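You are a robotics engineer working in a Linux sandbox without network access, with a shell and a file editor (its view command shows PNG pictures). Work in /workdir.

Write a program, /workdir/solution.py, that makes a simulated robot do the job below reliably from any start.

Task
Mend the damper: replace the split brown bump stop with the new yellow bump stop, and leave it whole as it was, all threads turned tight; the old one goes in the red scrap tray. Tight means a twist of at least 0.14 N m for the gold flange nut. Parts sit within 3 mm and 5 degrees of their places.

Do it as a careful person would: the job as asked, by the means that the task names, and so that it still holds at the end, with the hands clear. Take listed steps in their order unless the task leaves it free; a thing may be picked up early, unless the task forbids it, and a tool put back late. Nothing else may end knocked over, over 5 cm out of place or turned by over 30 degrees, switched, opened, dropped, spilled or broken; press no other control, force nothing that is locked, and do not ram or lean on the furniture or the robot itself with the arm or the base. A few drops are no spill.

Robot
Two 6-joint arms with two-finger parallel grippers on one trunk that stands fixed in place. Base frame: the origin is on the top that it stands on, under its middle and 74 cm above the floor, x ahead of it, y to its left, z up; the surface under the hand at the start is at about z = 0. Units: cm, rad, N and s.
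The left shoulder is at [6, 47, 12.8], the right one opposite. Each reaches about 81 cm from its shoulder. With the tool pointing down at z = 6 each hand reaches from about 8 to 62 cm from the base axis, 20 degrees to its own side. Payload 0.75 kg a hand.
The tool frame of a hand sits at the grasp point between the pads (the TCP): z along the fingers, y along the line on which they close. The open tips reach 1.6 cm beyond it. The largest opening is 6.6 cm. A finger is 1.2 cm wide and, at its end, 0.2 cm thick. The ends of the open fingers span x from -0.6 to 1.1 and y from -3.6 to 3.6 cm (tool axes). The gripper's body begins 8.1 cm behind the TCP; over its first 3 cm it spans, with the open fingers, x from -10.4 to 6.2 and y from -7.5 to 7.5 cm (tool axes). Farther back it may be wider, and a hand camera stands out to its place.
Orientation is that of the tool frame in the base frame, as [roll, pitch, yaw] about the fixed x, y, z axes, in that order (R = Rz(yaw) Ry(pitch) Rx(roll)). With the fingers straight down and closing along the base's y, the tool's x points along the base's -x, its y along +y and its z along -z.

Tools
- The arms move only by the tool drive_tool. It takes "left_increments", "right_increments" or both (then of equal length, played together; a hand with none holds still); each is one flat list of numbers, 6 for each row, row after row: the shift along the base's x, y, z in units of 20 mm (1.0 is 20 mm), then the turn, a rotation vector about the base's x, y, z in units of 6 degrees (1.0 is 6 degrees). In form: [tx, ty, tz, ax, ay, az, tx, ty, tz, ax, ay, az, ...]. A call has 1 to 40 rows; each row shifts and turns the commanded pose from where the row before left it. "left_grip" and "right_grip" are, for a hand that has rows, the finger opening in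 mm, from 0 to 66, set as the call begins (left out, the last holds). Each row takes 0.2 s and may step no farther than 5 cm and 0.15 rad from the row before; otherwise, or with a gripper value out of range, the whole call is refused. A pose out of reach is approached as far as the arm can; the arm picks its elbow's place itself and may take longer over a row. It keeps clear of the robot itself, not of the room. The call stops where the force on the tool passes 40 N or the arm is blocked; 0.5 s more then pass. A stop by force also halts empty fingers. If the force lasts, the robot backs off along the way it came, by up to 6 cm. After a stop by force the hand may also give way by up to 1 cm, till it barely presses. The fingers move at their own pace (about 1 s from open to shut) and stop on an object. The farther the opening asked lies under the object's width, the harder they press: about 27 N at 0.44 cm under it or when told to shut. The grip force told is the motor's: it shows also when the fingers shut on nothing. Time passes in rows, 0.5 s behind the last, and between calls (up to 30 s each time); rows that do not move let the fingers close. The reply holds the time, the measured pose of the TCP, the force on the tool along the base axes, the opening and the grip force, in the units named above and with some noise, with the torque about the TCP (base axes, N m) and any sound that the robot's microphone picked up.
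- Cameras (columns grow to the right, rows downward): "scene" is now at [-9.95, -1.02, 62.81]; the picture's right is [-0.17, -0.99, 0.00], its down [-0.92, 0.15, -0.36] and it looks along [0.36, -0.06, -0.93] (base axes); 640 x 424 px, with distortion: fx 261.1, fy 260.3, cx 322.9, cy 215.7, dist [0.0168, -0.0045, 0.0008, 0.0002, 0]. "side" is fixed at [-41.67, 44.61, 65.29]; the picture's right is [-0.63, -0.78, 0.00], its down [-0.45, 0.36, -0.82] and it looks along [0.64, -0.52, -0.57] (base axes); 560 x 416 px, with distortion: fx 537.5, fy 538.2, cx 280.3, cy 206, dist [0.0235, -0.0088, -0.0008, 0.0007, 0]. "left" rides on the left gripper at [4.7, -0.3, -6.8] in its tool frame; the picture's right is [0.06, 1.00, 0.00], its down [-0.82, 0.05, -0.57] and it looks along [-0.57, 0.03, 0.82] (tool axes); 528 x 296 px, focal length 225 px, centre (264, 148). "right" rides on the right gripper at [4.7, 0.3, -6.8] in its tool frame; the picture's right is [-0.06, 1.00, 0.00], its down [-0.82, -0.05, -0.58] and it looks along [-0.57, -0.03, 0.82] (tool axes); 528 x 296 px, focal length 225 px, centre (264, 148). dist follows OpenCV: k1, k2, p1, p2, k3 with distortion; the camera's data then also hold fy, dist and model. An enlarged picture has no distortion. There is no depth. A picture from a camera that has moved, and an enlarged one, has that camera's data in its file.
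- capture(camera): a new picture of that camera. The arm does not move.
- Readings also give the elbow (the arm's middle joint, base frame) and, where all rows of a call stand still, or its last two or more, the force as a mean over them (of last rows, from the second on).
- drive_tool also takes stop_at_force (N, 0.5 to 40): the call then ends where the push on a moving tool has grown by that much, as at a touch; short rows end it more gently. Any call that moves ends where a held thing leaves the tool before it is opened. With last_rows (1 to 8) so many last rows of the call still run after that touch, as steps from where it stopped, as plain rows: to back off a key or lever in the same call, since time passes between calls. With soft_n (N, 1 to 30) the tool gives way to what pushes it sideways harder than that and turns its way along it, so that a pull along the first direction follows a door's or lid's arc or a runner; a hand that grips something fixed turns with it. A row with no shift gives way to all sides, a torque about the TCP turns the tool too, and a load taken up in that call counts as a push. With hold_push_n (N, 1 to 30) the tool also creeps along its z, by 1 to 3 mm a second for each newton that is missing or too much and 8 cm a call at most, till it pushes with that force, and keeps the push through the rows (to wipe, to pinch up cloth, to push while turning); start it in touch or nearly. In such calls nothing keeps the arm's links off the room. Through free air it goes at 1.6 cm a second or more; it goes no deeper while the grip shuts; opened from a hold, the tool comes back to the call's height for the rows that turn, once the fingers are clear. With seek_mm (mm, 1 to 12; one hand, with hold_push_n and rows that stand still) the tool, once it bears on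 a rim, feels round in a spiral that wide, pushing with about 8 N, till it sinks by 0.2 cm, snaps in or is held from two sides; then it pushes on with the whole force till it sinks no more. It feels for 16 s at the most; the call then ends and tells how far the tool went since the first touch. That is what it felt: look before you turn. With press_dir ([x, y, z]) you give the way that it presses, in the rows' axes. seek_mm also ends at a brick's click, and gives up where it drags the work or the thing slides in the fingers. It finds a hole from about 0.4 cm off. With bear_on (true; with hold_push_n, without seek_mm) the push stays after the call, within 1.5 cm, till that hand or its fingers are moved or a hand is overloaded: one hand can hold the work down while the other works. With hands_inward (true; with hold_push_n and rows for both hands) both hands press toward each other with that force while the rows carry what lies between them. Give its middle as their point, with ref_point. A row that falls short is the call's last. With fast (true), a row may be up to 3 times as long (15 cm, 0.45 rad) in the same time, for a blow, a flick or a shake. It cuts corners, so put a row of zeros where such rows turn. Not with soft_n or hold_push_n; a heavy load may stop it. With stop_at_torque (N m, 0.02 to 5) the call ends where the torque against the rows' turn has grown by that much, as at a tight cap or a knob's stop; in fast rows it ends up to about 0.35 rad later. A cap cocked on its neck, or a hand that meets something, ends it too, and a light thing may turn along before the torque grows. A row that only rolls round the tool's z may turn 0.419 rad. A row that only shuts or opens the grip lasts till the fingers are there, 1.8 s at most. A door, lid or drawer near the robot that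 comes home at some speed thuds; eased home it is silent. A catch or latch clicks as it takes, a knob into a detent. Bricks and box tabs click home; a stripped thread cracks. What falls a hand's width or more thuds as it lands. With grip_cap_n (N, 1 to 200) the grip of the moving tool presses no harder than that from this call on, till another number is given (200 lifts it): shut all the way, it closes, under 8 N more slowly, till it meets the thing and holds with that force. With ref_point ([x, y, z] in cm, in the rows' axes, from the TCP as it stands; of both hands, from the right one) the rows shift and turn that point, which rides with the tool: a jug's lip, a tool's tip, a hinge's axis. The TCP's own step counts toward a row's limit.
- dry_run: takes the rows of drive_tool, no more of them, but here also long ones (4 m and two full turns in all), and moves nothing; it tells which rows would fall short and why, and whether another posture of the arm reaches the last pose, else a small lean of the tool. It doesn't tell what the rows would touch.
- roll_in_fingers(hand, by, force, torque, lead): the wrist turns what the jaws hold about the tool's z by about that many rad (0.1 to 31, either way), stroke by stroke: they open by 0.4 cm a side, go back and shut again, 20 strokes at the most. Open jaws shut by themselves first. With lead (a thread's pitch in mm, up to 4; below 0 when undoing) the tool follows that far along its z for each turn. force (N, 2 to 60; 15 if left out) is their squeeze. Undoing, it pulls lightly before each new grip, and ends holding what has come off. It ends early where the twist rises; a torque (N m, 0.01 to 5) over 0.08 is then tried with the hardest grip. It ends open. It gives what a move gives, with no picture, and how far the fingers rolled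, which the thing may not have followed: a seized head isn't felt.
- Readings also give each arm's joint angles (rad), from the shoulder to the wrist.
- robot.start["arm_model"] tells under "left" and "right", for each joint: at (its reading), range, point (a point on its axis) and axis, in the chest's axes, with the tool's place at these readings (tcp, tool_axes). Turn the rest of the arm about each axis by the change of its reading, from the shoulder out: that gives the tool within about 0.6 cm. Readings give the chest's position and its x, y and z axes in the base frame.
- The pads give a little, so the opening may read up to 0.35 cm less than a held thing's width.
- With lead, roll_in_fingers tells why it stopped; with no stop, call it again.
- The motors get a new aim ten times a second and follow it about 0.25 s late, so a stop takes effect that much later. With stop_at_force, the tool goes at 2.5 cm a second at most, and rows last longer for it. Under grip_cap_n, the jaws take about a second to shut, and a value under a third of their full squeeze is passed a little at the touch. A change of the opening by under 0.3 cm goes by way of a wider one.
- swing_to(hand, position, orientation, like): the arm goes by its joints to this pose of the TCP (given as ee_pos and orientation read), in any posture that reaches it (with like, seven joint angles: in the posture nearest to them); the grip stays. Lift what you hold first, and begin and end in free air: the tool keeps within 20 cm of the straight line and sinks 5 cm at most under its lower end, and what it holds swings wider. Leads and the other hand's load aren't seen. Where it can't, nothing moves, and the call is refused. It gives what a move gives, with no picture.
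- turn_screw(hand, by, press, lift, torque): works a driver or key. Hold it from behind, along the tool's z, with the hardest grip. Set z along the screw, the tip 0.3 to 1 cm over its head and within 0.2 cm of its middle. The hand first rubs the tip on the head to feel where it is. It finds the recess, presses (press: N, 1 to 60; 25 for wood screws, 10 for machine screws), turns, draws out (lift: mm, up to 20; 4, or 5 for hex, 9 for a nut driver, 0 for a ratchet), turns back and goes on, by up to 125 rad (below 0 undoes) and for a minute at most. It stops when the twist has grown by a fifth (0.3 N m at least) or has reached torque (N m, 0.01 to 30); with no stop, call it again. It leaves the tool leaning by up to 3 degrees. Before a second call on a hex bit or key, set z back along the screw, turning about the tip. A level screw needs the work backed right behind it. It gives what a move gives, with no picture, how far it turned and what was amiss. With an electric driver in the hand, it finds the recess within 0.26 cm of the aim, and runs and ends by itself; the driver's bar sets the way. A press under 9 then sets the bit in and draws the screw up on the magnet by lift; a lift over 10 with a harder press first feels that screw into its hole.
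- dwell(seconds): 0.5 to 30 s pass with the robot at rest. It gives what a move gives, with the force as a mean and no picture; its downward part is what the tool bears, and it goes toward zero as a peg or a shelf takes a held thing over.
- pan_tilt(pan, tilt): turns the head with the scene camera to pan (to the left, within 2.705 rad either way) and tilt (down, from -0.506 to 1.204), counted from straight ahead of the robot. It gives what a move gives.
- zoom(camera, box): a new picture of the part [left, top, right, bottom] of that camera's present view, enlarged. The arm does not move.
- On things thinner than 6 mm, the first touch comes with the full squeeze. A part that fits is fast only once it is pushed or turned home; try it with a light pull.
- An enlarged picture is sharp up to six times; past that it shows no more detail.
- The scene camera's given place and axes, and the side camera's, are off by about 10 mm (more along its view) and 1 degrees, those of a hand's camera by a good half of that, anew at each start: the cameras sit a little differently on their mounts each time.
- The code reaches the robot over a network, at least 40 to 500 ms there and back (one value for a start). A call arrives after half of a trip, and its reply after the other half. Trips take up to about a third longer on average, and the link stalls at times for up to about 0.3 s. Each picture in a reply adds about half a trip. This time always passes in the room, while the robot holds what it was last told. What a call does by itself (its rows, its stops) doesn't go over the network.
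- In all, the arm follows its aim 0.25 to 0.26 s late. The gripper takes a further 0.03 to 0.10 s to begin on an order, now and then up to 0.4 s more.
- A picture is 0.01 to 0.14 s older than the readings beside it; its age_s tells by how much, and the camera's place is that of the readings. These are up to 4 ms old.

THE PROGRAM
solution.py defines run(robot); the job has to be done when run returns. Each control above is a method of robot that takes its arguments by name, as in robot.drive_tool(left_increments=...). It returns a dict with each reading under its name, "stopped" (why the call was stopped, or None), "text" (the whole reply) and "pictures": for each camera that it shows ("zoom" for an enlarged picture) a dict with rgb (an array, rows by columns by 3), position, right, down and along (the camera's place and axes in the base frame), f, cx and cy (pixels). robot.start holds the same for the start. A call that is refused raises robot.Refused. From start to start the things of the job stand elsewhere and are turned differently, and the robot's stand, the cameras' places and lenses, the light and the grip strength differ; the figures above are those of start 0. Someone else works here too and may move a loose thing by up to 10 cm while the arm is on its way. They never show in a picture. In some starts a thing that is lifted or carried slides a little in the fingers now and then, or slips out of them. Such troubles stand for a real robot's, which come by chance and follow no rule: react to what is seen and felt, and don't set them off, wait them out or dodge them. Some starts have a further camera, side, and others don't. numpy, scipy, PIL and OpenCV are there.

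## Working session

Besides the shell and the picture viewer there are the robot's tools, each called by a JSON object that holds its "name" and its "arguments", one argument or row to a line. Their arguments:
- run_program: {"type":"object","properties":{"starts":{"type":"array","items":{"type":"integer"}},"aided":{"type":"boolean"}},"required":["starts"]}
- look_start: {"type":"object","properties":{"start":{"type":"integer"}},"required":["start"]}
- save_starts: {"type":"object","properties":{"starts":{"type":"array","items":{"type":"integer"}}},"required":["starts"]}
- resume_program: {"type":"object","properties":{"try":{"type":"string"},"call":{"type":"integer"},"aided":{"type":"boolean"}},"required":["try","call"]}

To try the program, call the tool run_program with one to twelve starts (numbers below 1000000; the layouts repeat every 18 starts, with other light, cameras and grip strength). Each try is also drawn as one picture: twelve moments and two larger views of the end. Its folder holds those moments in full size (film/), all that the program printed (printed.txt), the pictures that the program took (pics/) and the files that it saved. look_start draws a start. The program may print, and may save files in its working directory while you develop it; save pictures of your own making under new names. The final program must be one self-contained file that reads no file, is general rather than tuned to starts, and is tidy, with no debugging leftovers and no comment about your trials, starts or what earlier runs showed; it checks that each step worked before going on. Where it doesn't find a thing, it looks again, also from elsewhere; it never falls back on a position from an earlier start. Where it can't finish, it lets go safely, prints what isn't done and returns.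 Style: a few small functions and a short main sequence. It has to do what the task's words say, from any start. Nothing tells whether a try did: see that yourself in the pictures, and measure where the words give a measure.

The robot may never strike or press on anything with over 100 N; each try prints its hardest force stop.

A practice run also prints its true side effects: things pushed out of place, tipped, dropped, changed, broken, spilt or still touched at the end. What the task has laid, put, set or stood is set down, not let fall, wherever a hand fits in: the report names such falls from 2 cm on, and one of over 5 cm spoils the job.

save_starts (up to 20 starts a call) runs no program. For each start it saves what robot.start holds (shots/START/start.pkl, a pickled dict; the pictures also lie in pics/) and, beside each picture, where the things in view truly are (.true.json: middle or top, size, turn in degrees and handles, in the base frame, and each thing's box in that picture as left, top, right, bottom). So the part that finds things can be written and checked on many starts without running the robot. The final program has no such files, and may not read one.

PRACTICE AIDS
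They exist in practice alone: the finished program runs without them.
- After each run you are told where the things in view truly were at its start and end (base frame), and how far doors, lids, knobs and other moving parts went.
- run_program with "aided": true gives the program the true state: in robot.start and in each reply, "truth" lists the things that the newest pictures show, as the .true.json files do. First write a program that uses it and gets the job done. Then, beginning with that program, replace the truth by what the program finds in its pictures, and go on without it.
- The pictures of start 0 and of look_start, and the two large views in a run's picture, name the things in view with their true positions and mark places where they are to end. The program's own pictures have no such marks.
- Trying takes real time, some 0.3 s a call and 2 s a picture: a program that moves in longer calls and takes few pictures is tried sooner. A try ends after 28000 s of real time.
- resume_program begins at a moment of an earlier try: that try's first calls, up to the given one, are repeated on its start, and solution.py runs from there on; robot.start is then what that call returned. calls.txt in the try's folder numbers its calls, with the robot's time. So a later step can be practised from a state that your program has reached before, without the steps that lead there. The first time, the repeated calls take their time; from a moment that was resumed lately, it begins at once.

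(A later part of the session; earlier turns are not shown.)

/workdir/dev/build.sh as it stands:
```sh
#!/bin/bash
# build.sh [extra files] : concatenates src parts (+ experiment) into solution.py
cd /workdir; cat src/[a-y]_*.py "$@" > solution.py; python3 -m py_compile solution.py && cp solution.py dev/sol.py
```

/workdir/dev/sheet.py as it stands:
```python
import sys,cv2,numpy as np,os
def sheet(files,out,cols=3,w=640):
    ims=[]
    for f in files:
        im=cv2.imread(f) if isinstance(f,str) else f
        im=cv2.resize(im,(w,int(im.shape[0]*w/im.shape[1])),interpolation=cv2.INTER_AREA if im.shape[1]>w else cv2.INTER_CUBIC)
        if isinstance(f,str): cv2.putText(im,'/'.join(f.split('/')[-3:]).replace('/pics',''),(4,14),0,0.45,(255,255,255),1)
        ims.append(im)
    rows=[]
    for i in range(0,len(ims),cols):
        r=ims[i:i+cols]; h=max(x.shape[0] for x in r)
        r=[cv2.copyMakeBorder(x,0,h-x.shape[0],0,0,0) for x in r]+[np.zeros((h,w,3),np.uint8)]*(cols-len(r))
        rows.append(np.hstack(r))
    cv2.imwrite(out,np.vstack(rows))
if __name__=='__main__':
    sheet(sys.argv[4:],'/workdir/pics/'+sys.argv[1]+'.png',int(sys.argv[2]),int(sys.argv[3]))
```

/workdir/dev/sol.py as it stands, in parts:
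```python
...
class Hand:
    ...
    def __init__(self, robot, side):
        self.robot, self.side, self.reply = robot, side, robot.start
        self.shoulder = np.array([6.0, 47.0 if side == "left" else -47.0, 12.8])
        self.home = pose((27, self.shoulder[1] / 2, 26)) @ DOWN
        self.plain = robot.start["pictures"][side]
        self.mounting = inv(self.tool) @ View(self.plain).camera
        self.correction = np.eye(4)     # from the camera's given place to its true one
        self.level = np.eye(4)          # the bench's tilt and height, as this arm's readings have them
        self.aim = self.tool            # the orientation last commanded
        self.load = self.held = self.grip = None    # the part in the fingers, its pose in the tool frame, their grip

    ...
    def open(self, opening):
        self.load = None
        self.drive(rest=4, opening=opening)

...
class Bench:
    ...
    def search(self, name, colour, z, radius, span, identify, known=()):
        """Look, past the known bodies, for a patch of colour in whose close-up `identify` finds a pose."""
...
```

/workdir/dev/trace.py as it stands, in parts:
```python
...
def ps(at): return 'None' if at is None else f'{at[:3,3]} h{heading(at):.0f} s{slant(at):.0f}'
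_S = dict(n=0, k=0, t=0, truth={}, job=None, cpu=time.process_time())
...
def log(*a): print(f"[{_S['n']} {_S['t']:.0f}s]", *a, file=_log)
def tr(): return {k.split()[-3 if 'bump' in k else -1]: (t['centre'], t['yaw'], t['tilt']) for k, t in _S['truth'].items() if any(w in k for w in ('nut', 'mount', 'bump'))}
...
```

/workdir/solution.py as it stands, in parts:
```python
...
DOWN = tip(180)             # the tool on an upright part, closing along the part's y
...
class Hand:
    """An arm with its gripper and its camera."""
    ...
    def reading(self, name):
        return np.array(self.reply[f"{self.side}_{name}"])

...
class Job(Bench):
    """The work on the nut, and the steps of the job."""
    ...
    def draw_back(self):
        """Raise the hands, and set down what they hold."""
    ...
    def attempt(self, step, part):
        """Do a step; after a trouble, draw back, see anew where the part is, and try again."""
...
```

```bash
cd /workdir; ls runs/042_start114 | head; ls runs/042_start114/pics | wc -l; sed -n 225,480p runs/042_start114/calls.txt | cut -c1-170 | awk 'NR<=130'; cat dev/seq.py
```

```text
calls.txt
film
film.png
pics
printed.txt
solution.py
374
225 377.0 s drive_tool
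226 377.4 s zoom
227 380.2 s drive_tool
228 380.7 s zoom
229 383.5 s drive_tool
230 386.4 s drive_tool
231 387.7 s drive_tool
232 389.0 s drive_tool
233 391.0 s drive_tool
234 391.4 s zoom
235 392.2 s zoom
236 394.9 s drive_tool
237 397.6 s drive_tool
238 399.1 s drive_tool
239 399.5 s zoom
240 401.2 s drive_tool
241 401.5 s zoom
242 403.2 s drive_tool
243 403.5 s zoom
244 405.1 s drive_tool
245 405.5 s zoom
246 407.0 s drive_tool
247 409.3 s drive_tool
248 411.8 s drive_tool
249 414.0 s drive_tool
250 416.1 s drive_tool
251 417.1 s drive_tool
252 419.2 s drive_tool
253 420.4 s drive_tool
254 422.7 s drive_tool
255 425.2 s drive_tool
256 427.9 s drive_tool
257 428.4 s zoom
258 432.6 s drive_tool
259 432.9 s zoom
260 436.8 s drive_tool
261 437.2 s zoom
262 437.9 s zoom
263 442.2 s drive_tool
264 446.5 s drive_tool
265 448.2 s drive_tool
266 448.5 s zoom
267 451.3 s drive_tool
268 451.7 s zoom
269 453.4 s drive_tool
270 453.8 s zoom
271 455.4 s drive_tool
272 455.7 s zoom
273 457.3 s drive_tool
274 459.4 s drive_tool
275 461.7 s drive_tool
276 463.6 s drive_tool
277 464.6 s drive_tool
278 466.8 s drive_tool
279 469.4 s drive_tool
280 473.8 s drive_tool
281 476.2 s drive_tool
282 478.9 s drive_tool
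283 479.3 s zoom
284 483.4 s drive_tool
285 483.8 s zoom
286 487.8 s drive_tool
287 488.2 s zoom
288 488.8 s zoom
289 492.7 s drive_tool
290 496.9 s drive_tool
291 498.6 s drive_tool
292 498.9 s zoom
293 501.8 s drive_tool
294 502.8 s drive_tool
295 503.2 s zoom
296 504.8 s drive_tool
297 505.9 s drive_tool
298 506.3 s zoom
299 507.9 s drive_tool
300 508.2 s zoom
301 509.9 s drive_tool
302 512.0 s drive_tool
303 513.7 s drive_tool
304 514.8 s drive_tool
305 515.8 s drive_tool
306 518.4 s drive_tool
307 521.2 s drive_tool
308 525.5 s drive_tool
309 527.5 s drive_tool
310 530.2 s drive_tool
311 530.7 s zoom
312 534.9 s drive_tool
313 535.3 s zoom
314 539.3 s drive_tool
315 539.7 s zoom
316 540.2 s zoom
317 544.2 s drive_tool
318 548.8 s drive_tool
319 550.6 s drive_tool
320 551.0 s zoom
321 553.7 s drive_tool
322 554.1 s zoom
323 555.7 s drive_tool
324 556.1 s zoom
325 557.7 s drive_tool
326 558.1 s zoom
327 559.7 s drive_tool
328 562.0 s drive_tool
329 563.5 s drive_tool
330 563.9 s zoom
331 566.7 s drive_tool
332 568.6 s drive_tool
333 569.7 s drive_tool
334 571.8 s drive_tool
335 572.9 s drive_tool
336 577.4 s drive_tool
337 580.2 s drive_tool
338 582.9 s drive_tool
339 583.2 s zoom
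340 587.4 s drive_tool
341 587.9 s zoom
342 591.9 s drive_tool
343 592.2 s zoom
344 592.8 s zoom
345 595.4 s zoom
346 598.1 s zoom
347 600.7 s zoom
348 603.3 s zoom
349 608.0 s drive_tool
350 608.4 s zoom
351 609.0 s zoom
352 611.1 s zoom
353 613.2 s zoom
354 618.2 s drive_tool
import sys,glob,json,os
for run in sys.argv[1:]:
    out=[]
    for f in sorted(glob.glob(run+'/pics/*zoom.json')):
        d=json.load(open(f)); p=d.get('position') or d.get('camera',{}).get('position')
        out.append(f"{os.path.basename(f)[:3]}:{'HEAD' if p[2]>55 else '%.0f,%.0f,%.0f'%tuple(p)}")
    print(run,' '.join(out))
```

View /workdir/runs/042_start114/film.png

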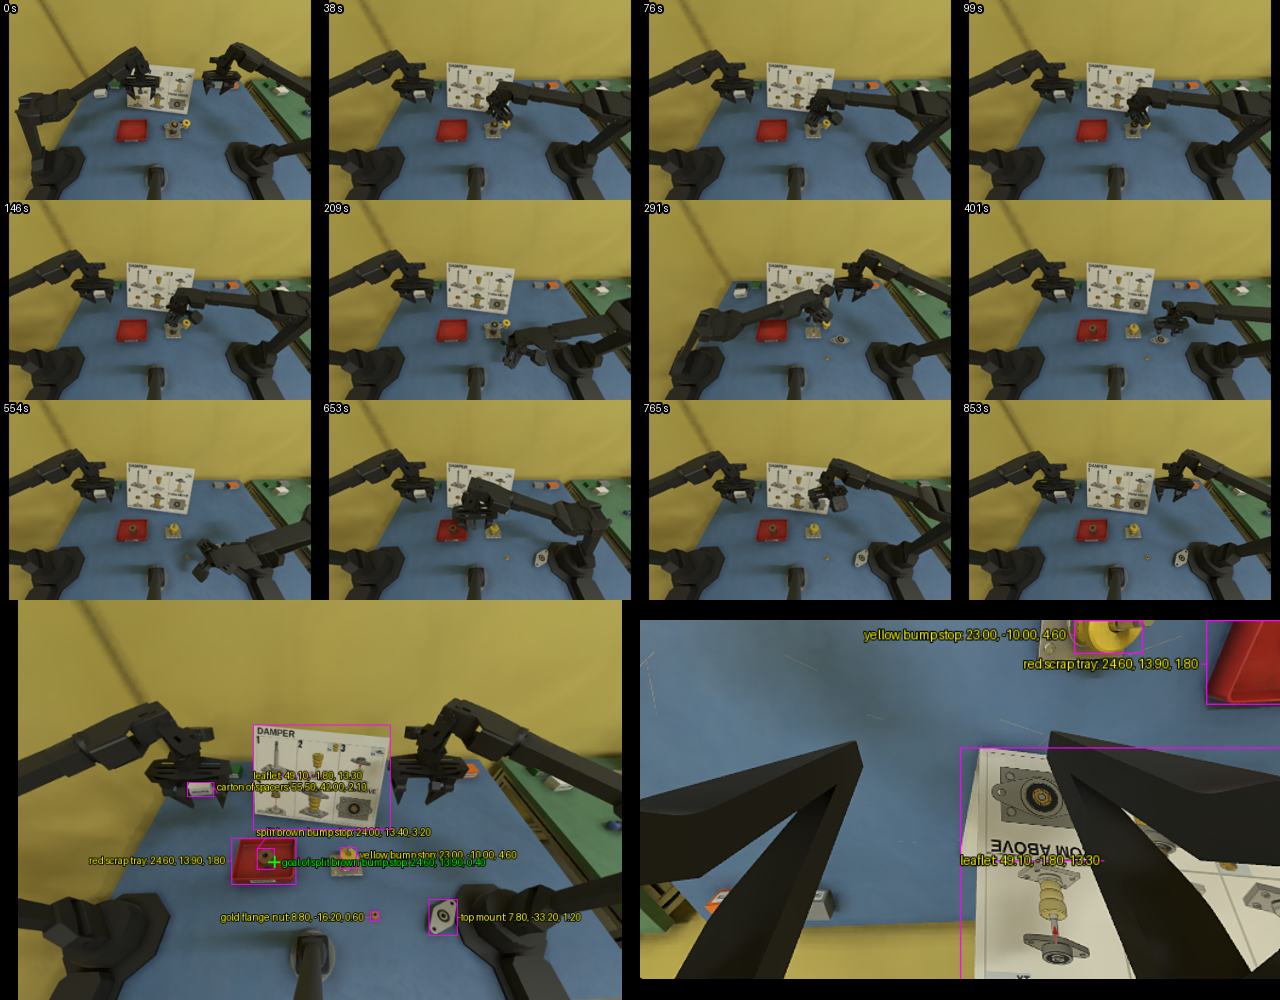

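```bash
cd /workdir && python3 dev/seq.py runs/042_start114 | fold -w 200; ls runs/042_start114/pics | sed -n 150,200p | tr '\n' ' '
```

```text
runs/042_start114 003:22,23,33 007:23,-23,33 008:HEAD 009:HEAD 012:15,-8,29 015:15,-9,29 018:HEAD 019:HEAD 020:HEAD 021:HEAD 026:18,-9,26 029:18,-9,22 030:18,-9,22 044:21,-5,19 048:21,-5,19 059:21,-5,
19 071:21,-5,20 082:21,-5,20 092:21,-5,20 106:21,-5,20 116:21,-5,20 127:21,-5,20 133:HEAD 137:11,-12,18 139:11,-12,12 146:11,-12,14 152:15,-10,26 153:15,-10,26 154:15,-10,26 157:18,-9,23 159:18,-9,19 
163:HEAD 168:13,-25,18 170:13,-24,12 177:13,-25,15 184:14,-0,22 186:13,-1,22 188:17,-4,16 192:17,-5,13 205:17,15,18 207:17,15,18 209:17,15,13 216:15,16,14 219:HEAD 224:26,-17,21 229:25,-15,20 231:25,-
15,17 233:25,-14,13 239:18,-9,26 240:18,-9,26 243:19,-10,24 244:19,-10,24 250:19,-9,24 251:19,-9,24 253:19,-9,23 256:19,-9,20 258:19,-10,18 260:19,-10,16 262:19,-9,14 264:19,-9,13 266:19,-9,13 273:15,
-9,22 274:15,-9,22 278:13,-25,18 281:13,-25,17 283:13,-25,14 285:13,-25,11 298:15,-10,24 300:20,-14,24 302:HEAD 303:HEAD 308:10,-26,19 310:10,-26,18 312:11,-27,15 314:11,-28,12 326:15,-10,24 328:20,-1
4,24 330:HEAD 331:HEAD 335:10,-26,18 339:9,-25,17 342:10,-27,14 344:10,-29,12 356:15,-10,24 358:20,-14,24 360:HEAD 361:HEAD 365:9,-28,19 368:8,-27,18 370:10,-28,15 372:11,-30,12 376:HEAD 386:15,-10,24
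 388:20,-14,24 390:HEAD 391:HEAD 392:HEAD 393:HEAD 394:HEAD 395:HEAD 397:9,-14,32 398:9,-14,32 399:9,-14,32 400:9,-14,32 403:24,-15,32 404:24,-15,32 405:24,-15,32 406:24,-15,32 409:29,-12,32 410:29,-1
2,32 411:29,-12,32 412:29,-12,32 413:29,-12,32 416:20,-15,32 417:20,-15,32 418:20,-15,32 419:20,-15,32 423:9,0,32 424:9,0,32 425:9,0,32 426:9,0,32 427:9,0,32 430:9,14,32 431:9,14,32 432:9,14,32 433:9,
14,32 435:24,15,32 436:24,15,32 439:29,12,32 440:29,12,32 444:20,15,32 445:20,15,32 446:20,15,32 447:20,15,32 450:9,0,32 451:9,0,32 452:9,0,32 461:15,-9,24 463:20,-13,24 466:HEAD 467:HEAD 468:HEAD 469
:HEAD 470:HEAD 471:HEAD 473:9,-14,32 474:9,-14,32 475:9,-14,32 476:9,-14,32 478:24,-15,32 479:24,-15,32 480:24,-15,32 481:24,-15,32 485:29,-12,32 486:29,-12,32 487:29,-12,32 488:29,-12,32 491:20,-15,3
2 492:20,-15,32 493:20,-15,32 494:20,-15,32 495:20,-15,32 498:9,0,32 499:9,0,32 500:9,0,32 501:9,0,32 502:9,0,32 505:9,14,32 506:9,14,32 507:9,14,32 508:9,14,32 510:9,14,32 512:24,15,32 513:24,15,32 5
16:29,12,32 517:29,12,32 520:20,15,32 521:20,15,32 522:20,15,32 523:20,15,32 526:9,0,32 527:9,0,32 528:9,0,32
303_zoom.png 308_zoom.json 308_zoom.png 310_zoom.json 310_zoom.png 312_zoom.json 312_zoom.png 314_zoom.json 314_zoom.png 326_zoom.json 326_zoom.png 328_zoom.json 328_zoom.png 330_zoom.json 330_zoom.png 331_zoom.json 331_zoom.png 335_zoom.json 335_zoom.png 339_zoom.json 339_zoom.png 342_zoom.json 342_zoom.png 344_zoom.json 344_zoom.png 356_zoom.json 356_zoom.png 358_zoom.json 358_zoom.png 360_zoom.json 360_zoom.png 361_zoom.json 361_zoom.png 365_zoom.json 365_zoom.png 368_zoom.json 368_zoom.png 370_zoom.json 370_zoom.png 372_zoom.json 372_zoom.png 376_zoom.json 376_zoom.png 386_zoom.json 386_zoom.png 388_zoom.json 388_zoom.png 390_zoom.json 390_zoom.png 391_zoom.json 391_zoom.png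 
```

```bash
cd /workdir && P=runs/042_start114/pics; python3 dev/sheet.py a 4 480 $P/278_zoom.png $P/285_zoom.png $P/303_zoom.png $P/308_zoom.png $P/314_zoom.png $P/331_zoom.png $P/335_zoom.png $P/344_zoom.png $P/361_zoom.png $P/365_zoom.png $P/372_zoom.png $P/376_zoom.png $P/390_zoom.png $P/391_zoom.png $P/392_zoom.png $P/393_zoom.png $P/394_zoom.png $P/395_zoom.png $P/397_zoom.png $P/409_zoom.png
```

```text
(no output)
```

View /workdir/pics/a.png

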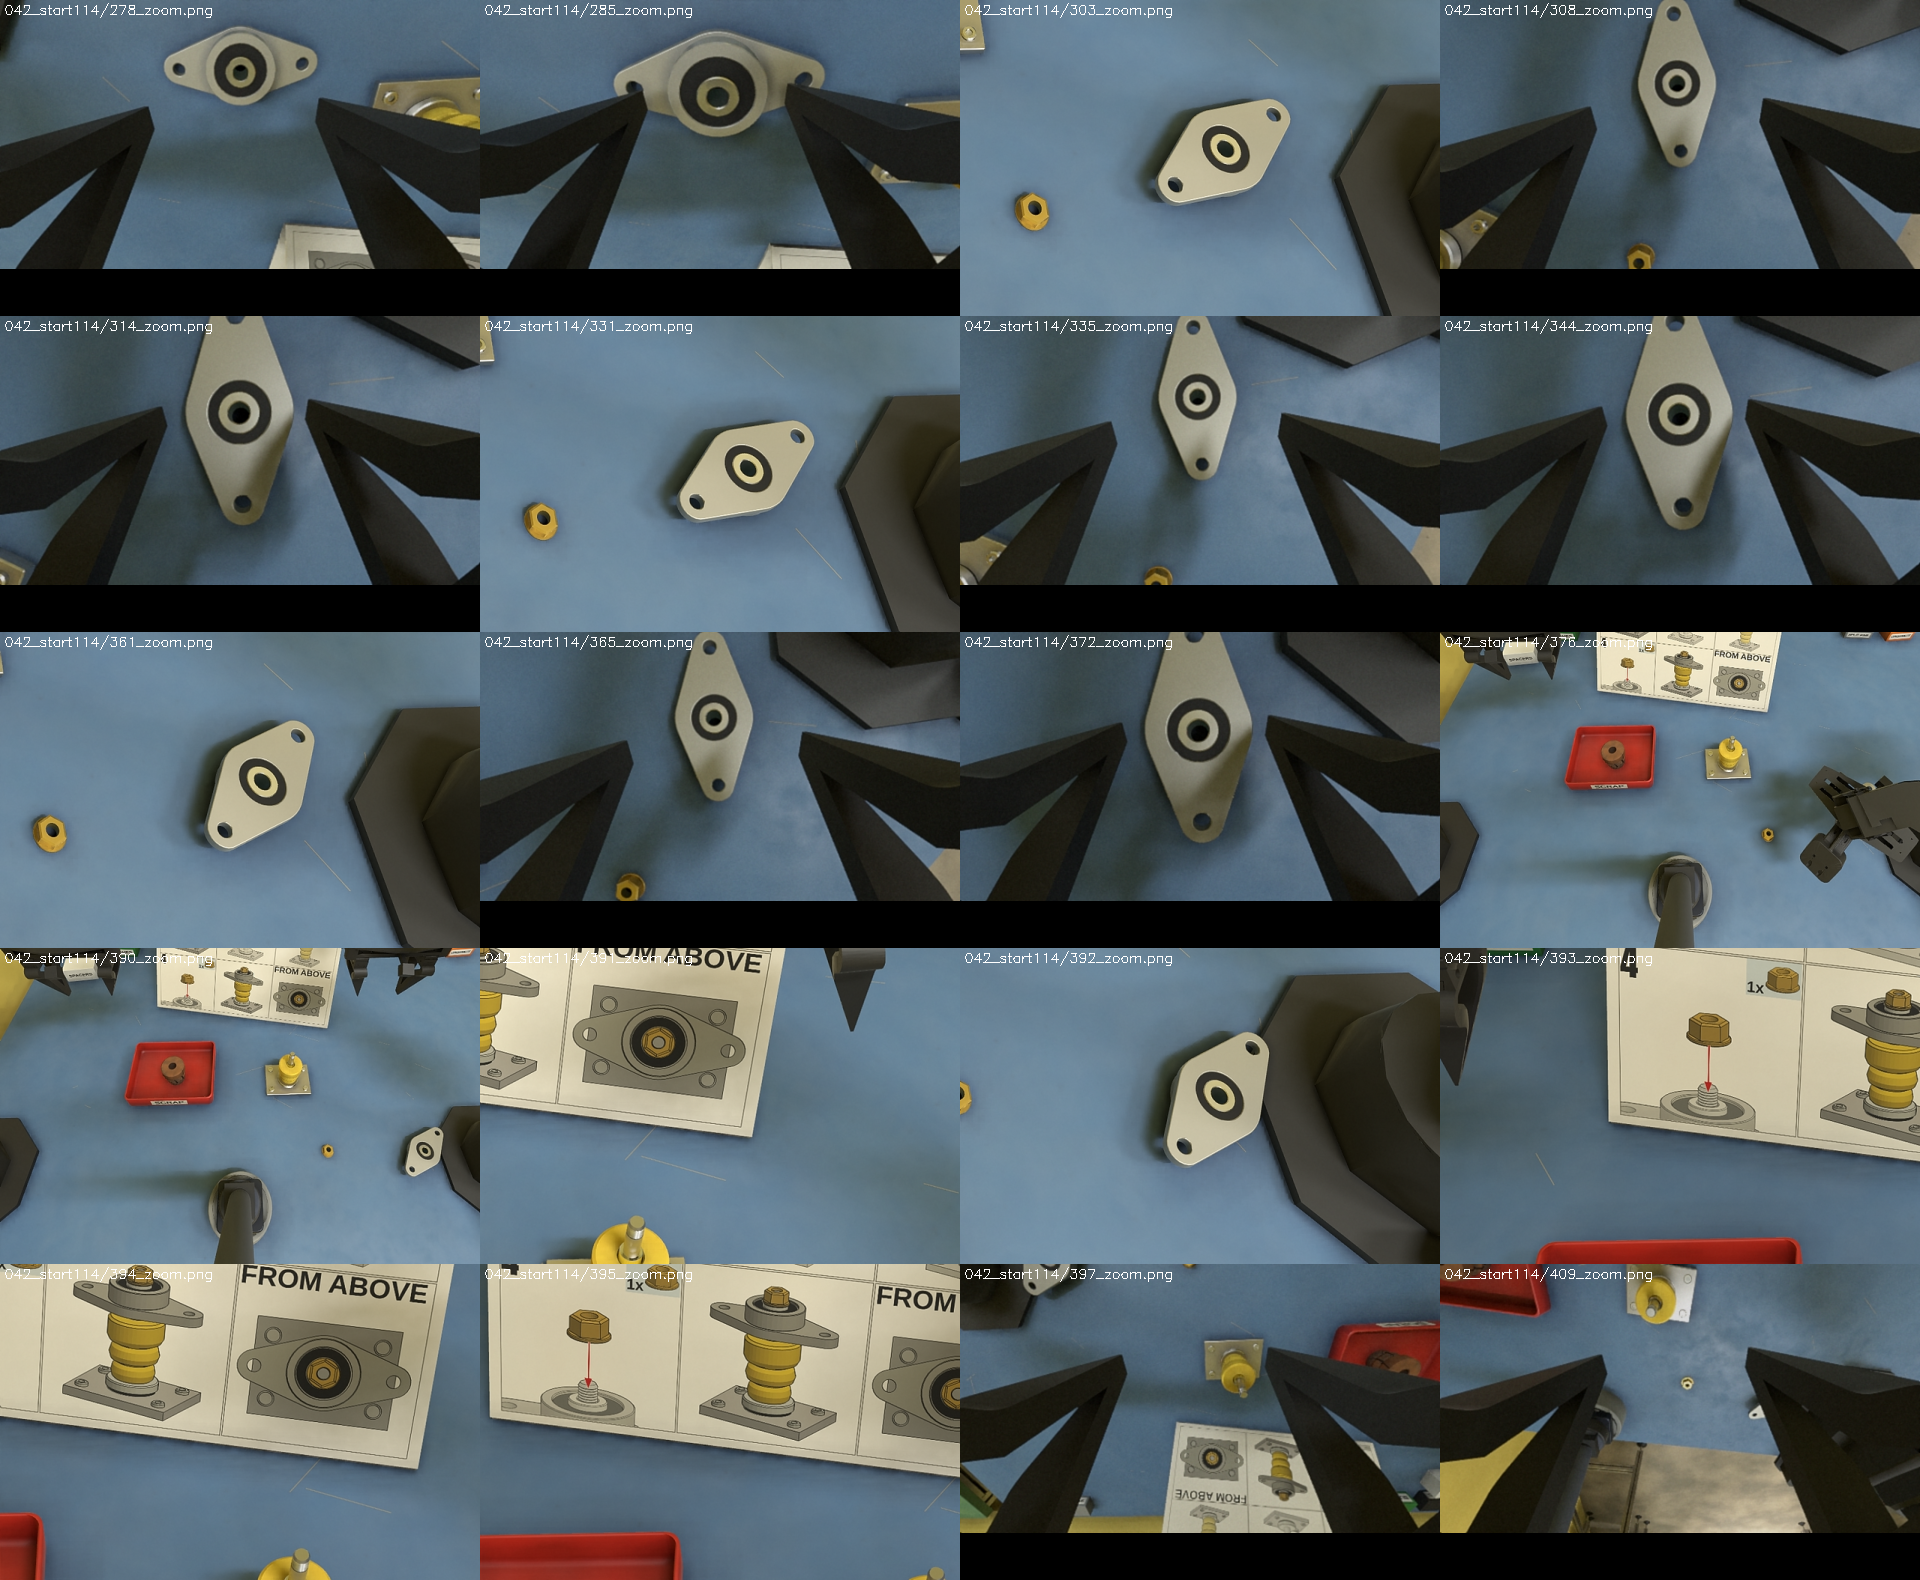

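```bash
cd /workdir && cat dev/e23.py; python3 dev/seq.py runs/042_start122 | fold -w 200; cat runs/042_start122/printed.txt
```

```text
# ---- experiment: go on from a moment at which the nut and the mount are off
def _run(robot):
    start = dict(robot.dwell(seconds=.5)); start['pictures'] = {c: robot.capture(camera=c)['pictures'][c] for c in ('scene', 'left', 'right')}
    robot.start = start
    job = Job(robot); job.damper.parts = [job.old]
    log('=== STATE', tr())
    job.attempt(job.look_around, job.new); job.find(job.nut)
    ok = job.attempt(job.lay_aside, job.mount); log('=== RESULT', ok, tr()); print(ok)
    job.draw_back()
runs/042_start122 003:22,23,33 007:22,-23,33 008:HEAD 009:HEAD 013:6,-5,29 015:5,-5,28 018:HEAD 019:HEAD 020:HEAD 021:HEAD 026:8,-5,26 029:8,-5,22 030:8,-5,22 037:11,-1,19 040:11,-1,19 050:10,-1,19 06
1:10,-1,19 072:10,-1,19 082:10,-1,19 092:10,-1,19 102:10,-1,20 113:10,-1,20 119:HEAD 123:6,-14,18 125:7,-14,12 132:7,-15,14 138:5,-5,25 139:5,-5,25 140:5,-5,25 142:8,-5,22 144:8,-5,19 156:HEAD 160:15,
-30,18 162:15,-29,12 173:5,-5,24 175:10,-9,24 178:HEAD 179:HEAD 183:15,-30,18 185:15,-30,17 187:15,-29,14 197:5,-5,24 200:10,-9,24 202:HEAD 203:HEAD 207:18,-38,19 210:19,-38,18 214:18,-38,14 216:18,-3
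8,12 219:HEAD 224:27,-17,18 226:26,-17,13 232:26,-16,15 238:6,-5,26 240:6,-5,26 243:8,-5,18 246:9,-5,16 259:10,20,21 261:10,19,20 263:10,19,15 269:10,19,18 273:HEAD 277:10,-17,20 279:10,-17,19 281:10,
-17,16 283:10,-17,13 289:8,-5,26 290:8,-5,26 296:9,-5,23 297:9,-5,23 305:8,-5,23 306:8,-5,23 308:8,-5,21 310:8,-5,19 313:8,-5,17 315:8,-5,14 317:8,-5,13 319:8,-5,13 326:5,-5,22 327:5,-5,22 334:26,-19,
18 336:26,-19,18 338:26,-19,14 340:26,-19,11 347:8,-5,24 348:8,-5,24 357:8,-5,21 358:8,-5,21 360:8,-5,21 361:8,-5,21 363:8,-5,21 364:8,-5,21 366:8,-5,19 368:8,-5,17 370:8,-5,17 372:8,-5,17 380:5,-5,22
 381:5,-5,22 385:-1,-16,18 387:-1,-16,16 389:-1,-16,13 391:-1,-16,10 404:5,-5,24 406:10,-8,24 408:HEAD 409:HEAD 414:2,-11,18 416:2,-11,16 419:2,-11,13 421:2,-12,10 434:5,-4,24 437:10,-8,24 439:HEAD 44
0:HEAD 445:11,-18,11 447:10,-20,10 449:9,-21,8 451:7,-22,5 455:HEAD 466:5,-5,24 468:10,-9,24 470:HEAD 471:HEAD 473:9,-14,32 476:24,-15,31 479:29,-12,32 482:20,-15,32 485:9,0,32 488:9,14,32 490:24,15,3
2 493:29,11,32 496:20,15,32 500:9,-0,32 508:5,-5,24 510:10,-9,24 512:HEAD 513:HEAD 515:9,-14,32 517:24,-15,32 520:29,-12,32 524:20,-15,32 527:9,0,32 530:9,14,32 532:24,15,32 535:29,11,32 538:20,15,32 
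541:9,-0,33 550:5,-5,24 552:10,-9,24 554:HEAD 555:HEAD 557:9,-14,32 559:24,-15,32 562:29,-12,32 565:19,-15,32 568:9,0,32 571:9,14,32 574:24,15,32 577:29,11,32 580:20,15,32 583:9,-0,32
lay_aside: the mount slipped out of the fingers
lay_aside: the mount is not where it should be
screw_on: the nut slipped out of the fingers
screw_on: the nut slipped out of the fingers
screw_on: the nut slipped out of the fingers
screw_on: the nut is nowhere to be seen
screw_on: the nut is nowhere to be seen
screw_on: the nut is nowhere to be seen
Not done: screw on (nut)
```

View /workdir/runs/042_start122/film.png

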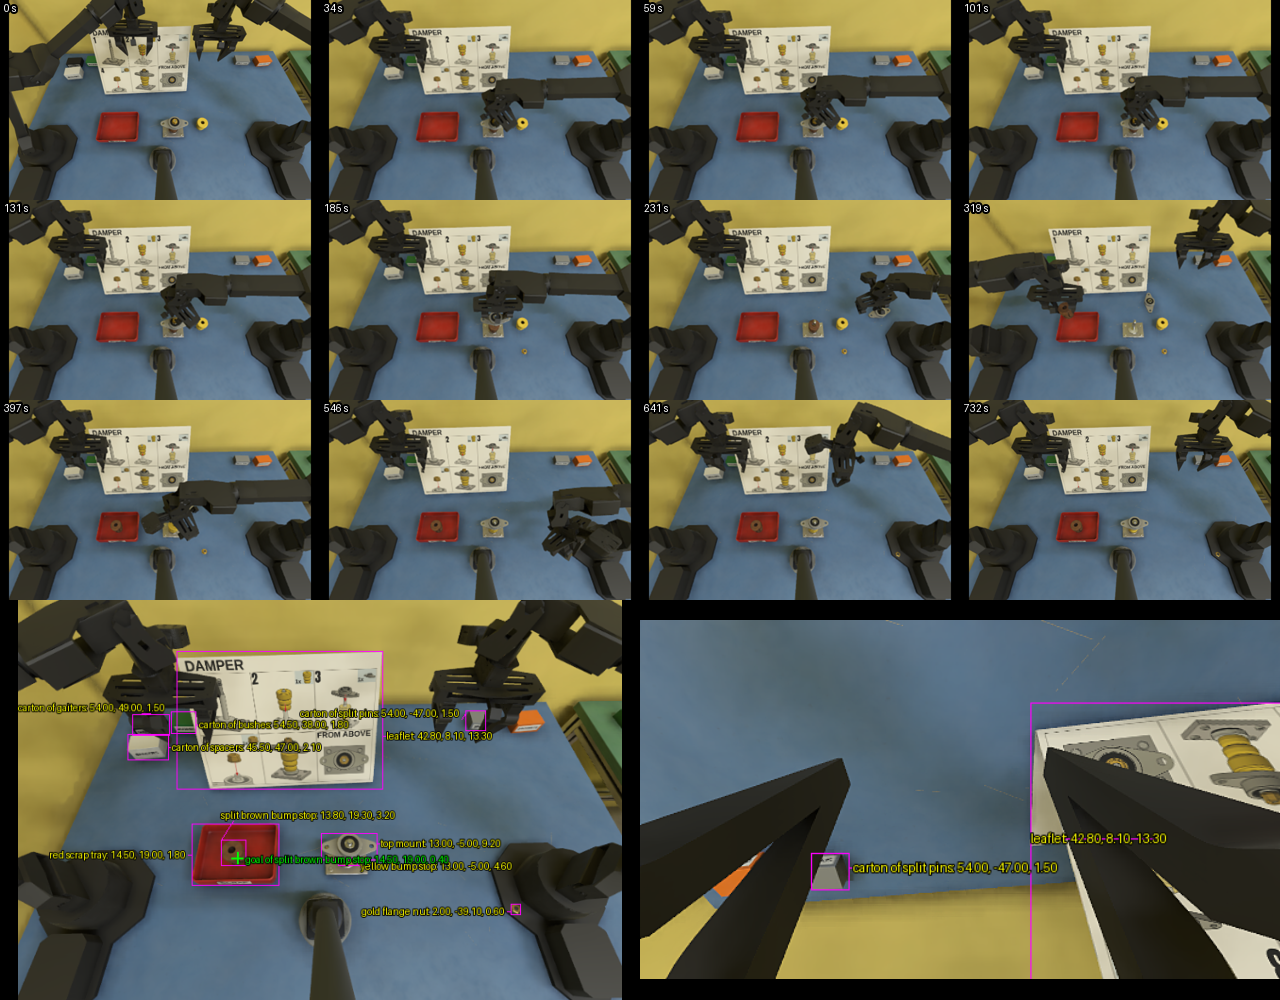

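```bash
cd /workdir && for d in runs/02[7-9]_* runs/03[1-49]_* runs/04[12]_*; do if grep -q "slip\|slid" $d/printed.txt 2>/dev/null; then echo "$d: $(grep 'slip\|slid' $d/printed.txt | sed 's/ out of the fingers//; s/ in the fingers//; s/the //' | tr '\n' ';')"; fi; done; P=runs/042_start122/pics; python3 dev/sheet.py a 4 480 $P/385_zoom.png $P/391_zoom.png $P/408_zoom.png $P/409_zoom.png $P/414_zoom.png $P/421_zoom.png $P/439_zoom.png $P/440_zoom.png $P/445_zoom.png $P/447_zoom.png $P/449_zoom.png $P/451_zoom.png $P/455_zoom.png $P/470_zoom.png $P/471_zoom.png $P/473_zoom.png; sed -n 340,425p runs/042_start122/calls.txt | awk '{printf "%s:%s:%s ", $1,$2,substr($4,1,1)}' | fold -w 200
```

```text
runs/027_start20: refit: yellow stop slipped;
runs/027_start21: refit: yellow stop slipped;
runs/027_start26: refit: mount slipped;refit: mount slipped;
runs/029_start32: lay_aside: nut slipped;lay_aside: nut slipped;
runs/029_start43: lay_aside: nut slipped;
runs/029_start46: lay_aside: mount slipped;
runs/029_start47: lay_aside: nut slipped;
runs/031_start49: lay_aside: mount slipped;
runs/031_start51: screw_on: nut slipped;
runs/031_start52: lay_aside: mount slipped;
runs/032_start55: refit: mount slipped;
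runs/032_start59: lay_aside: mount slipped;
runs/032_start60: refit: mount slipped;refit: mount slipped;
runs/032_start63: lay_aside: nut slipped;lay_aside: mount slipped;lay_aside: mount slipped;lay_aside: mount slipped;
runs/032_start64: lay_aside: mount slipped;
runs/034_start78: screw_on: nut has slid;
runs/034_start82: lay_aside: mount slipped;
runs/034_start83: screw_on: nut has slid;
runs/034_start85: lay_aside: mount slipped;
runs/039_start85: lay_aside: mount slipped;
runs/039_start95: refit: mount slipped;
runs/039_start96: lay_aside: mount slipped;
runs/041_start101: refit: mount slipped;screw_on: nut has slid;screw_on: nut has slid;
runs/041_start104: refit: yellow stop slipped;
runs/041_start108: screw_on: nut has slid;
runs/042_start113: refit: mount slipped;
runs/042_start114: refit: mount slipped;refit: mount slipped;refit: mount slipped;refit: mount slipped;
runs/042_start117: refit: mount slipped;
runs/042_start119: lay_aside: mount slipped;
runs/042_start122: lay_aside: mount slipped;screw_on: nut slipped;screw_on: nut slipped;screw_on: nut slipped;
340:445.9:d 341:448.2:d 342:449.6:d 343:449.6:z 344:450.7:d 345:450.8:z 346:452.0:d 347:452.0:z 348:453.2:d 349:453.3:z 350:454.4:d 351:456.4:d 352:458.6:d 353:459.7:d 354:460.5:d 355:462.5:d 356:463.
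3:d 357:466.5:d 358:468.4:d 359:471.8:d 360:472.6:d 361:472.7:z 362:475.3:d 363:475.4:z 364:478.8:d 365:478.9:z 366:479.1:z 367:481.5:d 368:484.0:d 369:487.6:d 370:488.7:d 371:488.8:z 372:490.1:d 373:
490.2:z 374:491.4:d 375:491.4:z 376:492.6:d 377:492.7:z 378:493.8:d 379:495.8:d 380:498.0:d 381:500.0:d 382:501.6:d 383:502.4:d 384:504.2:d 385:505.0:d 386:509.5:d 387:511.6:d 388:515.0:d 389:515.8:d 
390:515.9:z 391:518.5:d 392:518.6:z 393:522.0:d 394:522.1:z 395:522.3:z 396:526.5:d 397:529.2:d 398:532.4:d 399:534.0:d 400:534.1:z 401:537.1:d 402:537.2:z 403:538.3:d 404:538.4:z 405:539.6:d 406:539.
7:z 407:540.8:d 408:542.8:d 409:544.0:d 410:544.1:z 411:546.0:d 412:547.9:d 413:549.5:d 414:550.3:d 415:552.1:d 416:552.9:d 417:556.6:d 418:558.8:d 419:562.2:d 420:562.3:z 421:564.9:d 422:565.0:z 423:
568.4:d 424:568.5:z 425:568.6:z 
```

View /workdir/pics/a.png

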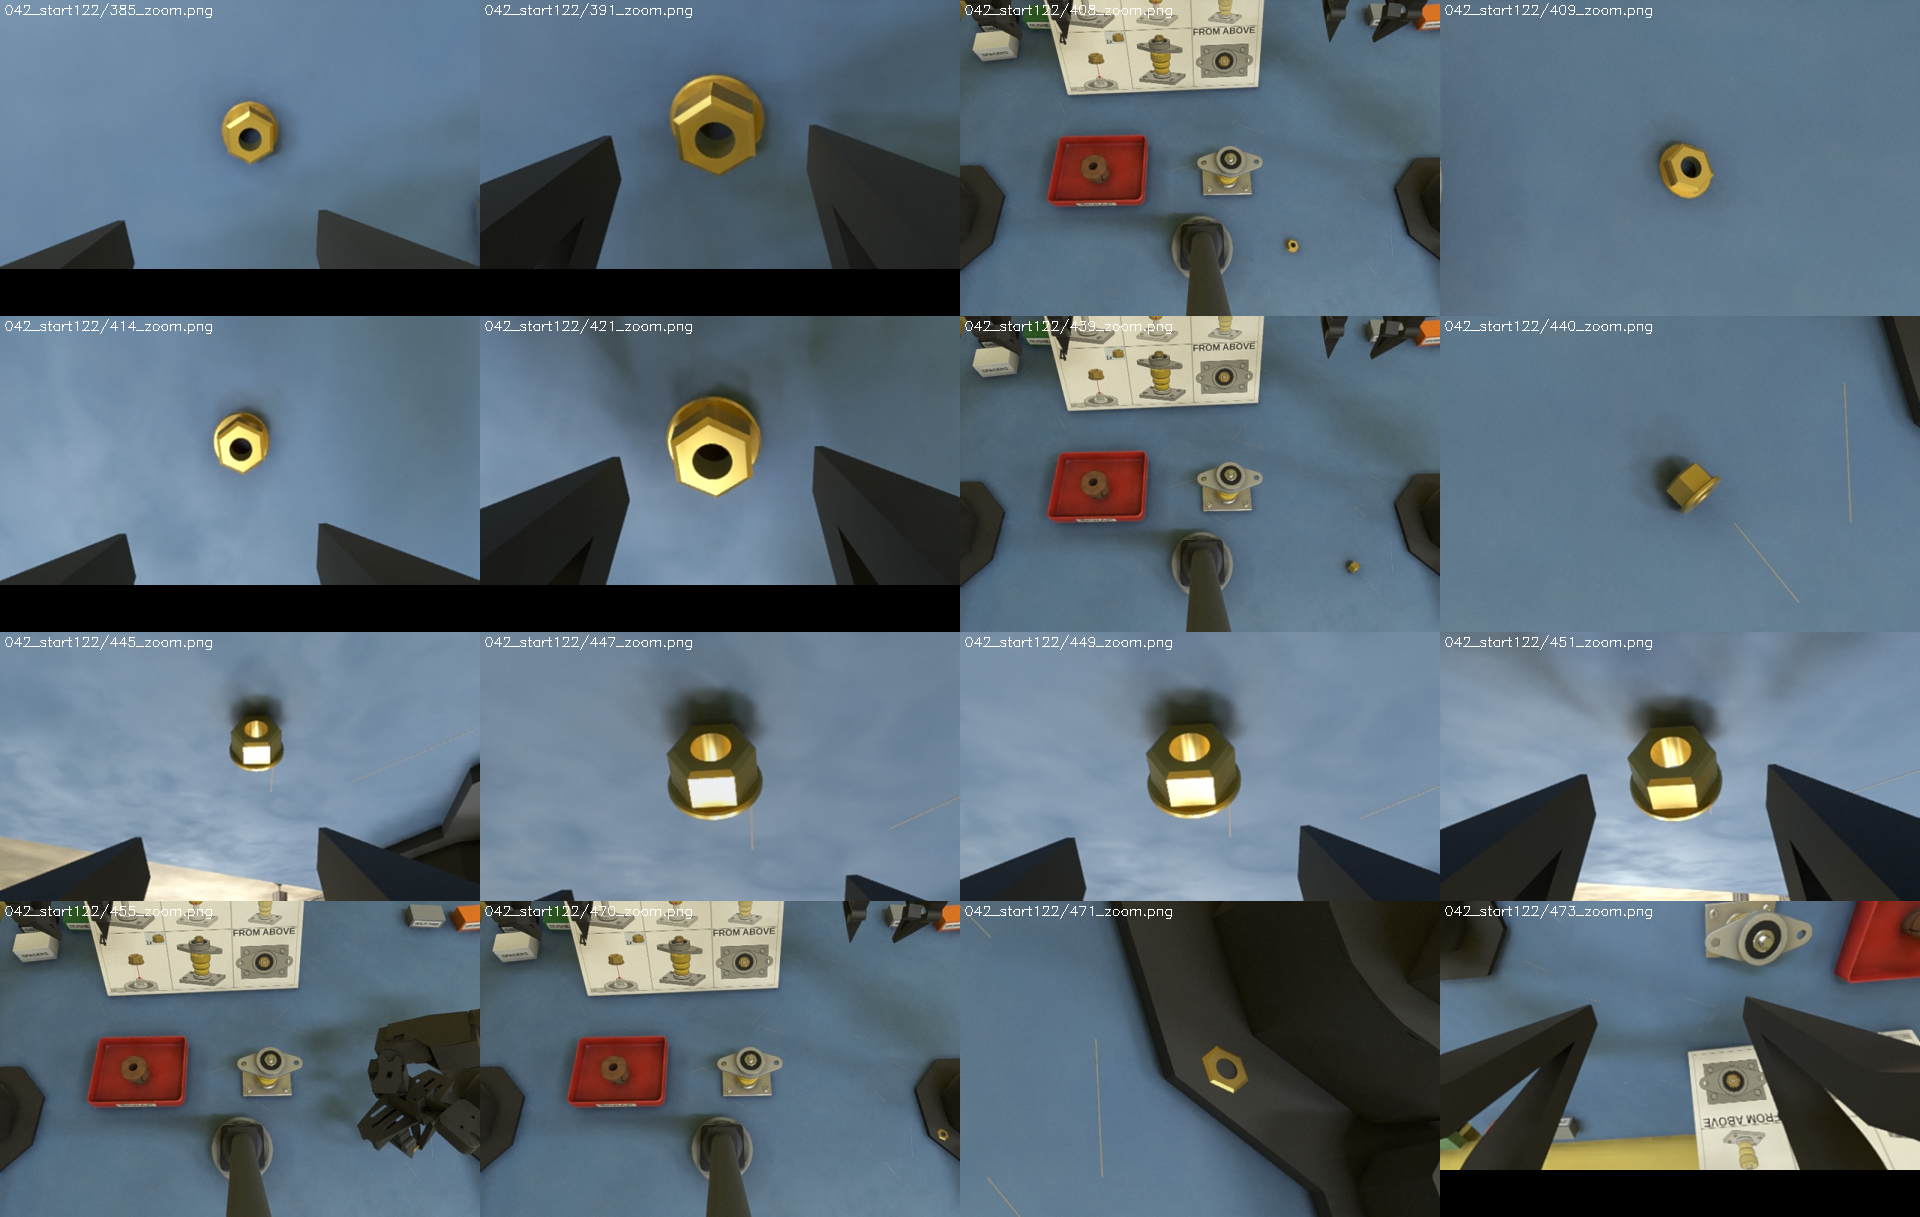

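```bash
cd /workdir && cat > dev/t43.py <<'EOF'
import glob,re,numpy as np,collections
C=collections.defaultdict(lambda:[0,0,[]])
for f in sorted(glob.glob('runs/02[5-9]_start*/trace.txt')+glob.glob('runs/0[34]*_start*/trace.txt')):
    L=open(f).read().split('\n'); seen={}
    for i,l in enumerate(L):
        m=re.search(r'survey \w+ (.*?)\s+\[.*?\] h(-?\d+) s(\d+)',l)
        if m: seen[m.group(1).strip()]=int(m.group(3))
        m=re.search(r'close_on (.*?)\s+([\d.]+) ([\d.]+) \[(.*)\]',l)
        if m:
            name=m.group(1); s=seen.pop(name,None); kind=(name,'rod' if s is None else 'up' if s<40 else 'side' if s<140 else 'down')
            lost=False
            for n in L[i+1:]:
                if 'close_on' in n or 'survey' in n or 'inspect' in n: break
                if 'slipped' in n: lost=True;break
            C[kind][0]+=1; C[kind][1]+=lost
            if kind[1] in('side','down'): C[kind][2].append((f[5:17],m.group(2),m.group(3),m.group(4),lost))
for k,v in sorted(C.items()):
    print(k,v[1],'/',v[0])
    for e in v[2]: print('     ',*e)
EOF
python3 dev/t43.py
```

```text
('brown stop', 'rod') 0 / 83
('brown stop', 'up') 0 / 1
('mount', 'down') 0 / 2
      026_start14/ 5.12 30.6   -0.02    0.02   -0.14 -124.63  124.7    -4.84 False
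      026_start14/ 5.15 31.0    0.32   -0.12   -0.21 -101.05 -100.46   41.75 False
('mount', 'rod') 11 / 95
('mount', 'up') 8 / 115
('nut', 'down') 0 / 2
      026_start14/ 2.08 30.7    0.08    0.07   -0.95    0.02 -130.16   -0.27 False
      029_start47/ 2.04 32.1    0.1    -0.01   -0.94  -18.29 -138.91    6.64 False
('nut', 'rod') 4 / 89
('nut', 'side') 0 / 4
      026_start12/ 2.01 32.9  0.13 -0.42 -0.51 -1.04 70.46  0.07 False
      026_start14/ 2.08 31.3    0.07    0.05   -0.92 -109.37   -0.49  142.53 False
      029_start47/ 2.07 33.1    0.04   -0.     -1.07  110.57  -29.46 -110.56 False
      029_start47/ 2.07 33.0    0.12    0.02   -1.07   76.27  -20.15 -132.31 False
('nut', 'up') 2 / 117
('yellow stop', 'down') 0 / 1
      041_start104 4.44 27.8    3.12    0.06    2.43 -159.67  -21.05   66.49 False
('yellow stop', 'side') 0 / 2
      034_start83/ 4.49 33.2    2.54   -0.08   -4.3    54.06   -0.26 -171.52 False
      041_start104 4.35 27.9    3.35   -0.01   -3.49   75.9    -0.17 -163.14 False
('yellow stop', 'up') 3 / 86
```

```bash
cd /workdir && cat > dev/e25.py <<'EOF'

# ---- experiment: go on from a moment at which the yellow stop is on and the mount has been dropped
_drive = Hand.drive
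def _dr(self, step=(0, 0, 0), *a, **k):
    had = self.load
    try: return _drive(self, step, *a, **k)
    finally:
        if had:
            log('   carry', np.round(step, 2), ps(self.tool @ DOWN), self.reading('opening'), self.reading('gripper_force'), tr().get('mount'))
            p = self.robot.capture(camera=self.side)['pictures'][self.side]; cv2.imwrite(f"carry_{_S['n']:03d}.jpg", p['rgb'][:, :, ::-1]); log('      ', tr().get('mount'))
Hand.drive = _dr
def _run(robot):
    start = dict(robot.dwell(seconds=.5)); start['pictures'] = {c: robot.capture(camera=c)['pictures'][c] for c in ('scene', 'left', 'right')}
    robot.start = start
    job = Job(robot); job.damper.parts = [job.new]
    log('=== STATE', tr())
    job.attempt(job.look_around, job.nut)
    ok = job.attempt(job.refit, job.mount); log('=== RESULT', ok, tr()); print(ok)
    job.draw_back()
EOF
dev/build.sh dev/trace.py dev/e25.py
```

```text
(no output)
```

{"name": "resume_program", "arguments": {
  "try": "042_start114",
  "call": 260,
  "aided": true
}}

```text
start 114: the program ran to its end; ended at 714 s after 197 calls; force stops 0; side effects: none; picture: runs/043_start114/film.png
truly, at the start (base frame, cm): yellow bump stop middle [26.8, -18.0, 2.8], turned -48.0 degrees; top mount middle [23.0, -10.0, 9.2], turned -90.0 degrees; gold flange nut middle [23.0, -10.0, 10.9], turned -90.0 degrees; split brown bump stop middle [23.0, -10.0, 4.6], turned -90.0 degrees; scrap top [24.5, 14.0, 0.4], turned -90.0 degrees; red scrap tray middle [24.5, 14.0, 1.8], turned -90.0 degrees; leaflet middle [49.1, -1.8, 13.3], turned -100.0 degrees
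truly, at the end (base frame, cm): yellow bump stop middle [23.0, -10.0, 4.6], turned 13.0 degrees; top mount middle [23.0, -10.0, 9.2], turned -90.0 degrees; gold flange nut middle [8.8, -16.2, 0.6], turned 150.0 degrees; split brown bump stop middle [24.0, 13.4, 3.2], turned -62.0 degrees; scrap top [24.6, 13.9, 0.4], turned -90.0 degrees; red scrap tray middle [24.6, 13.9, 1.8], turned -90.0 degrees; leaflet middle [49.1, -1.8, 13.3], turned -100.0 degrees; carton of spacers middle [55.5, 42.0, 2.1], turned -83.0 degrees
refit: the mount slipped out of the fingers
refit: the mount slipped out of the fingers
refit: the mount slipped out of the fingers
True
```

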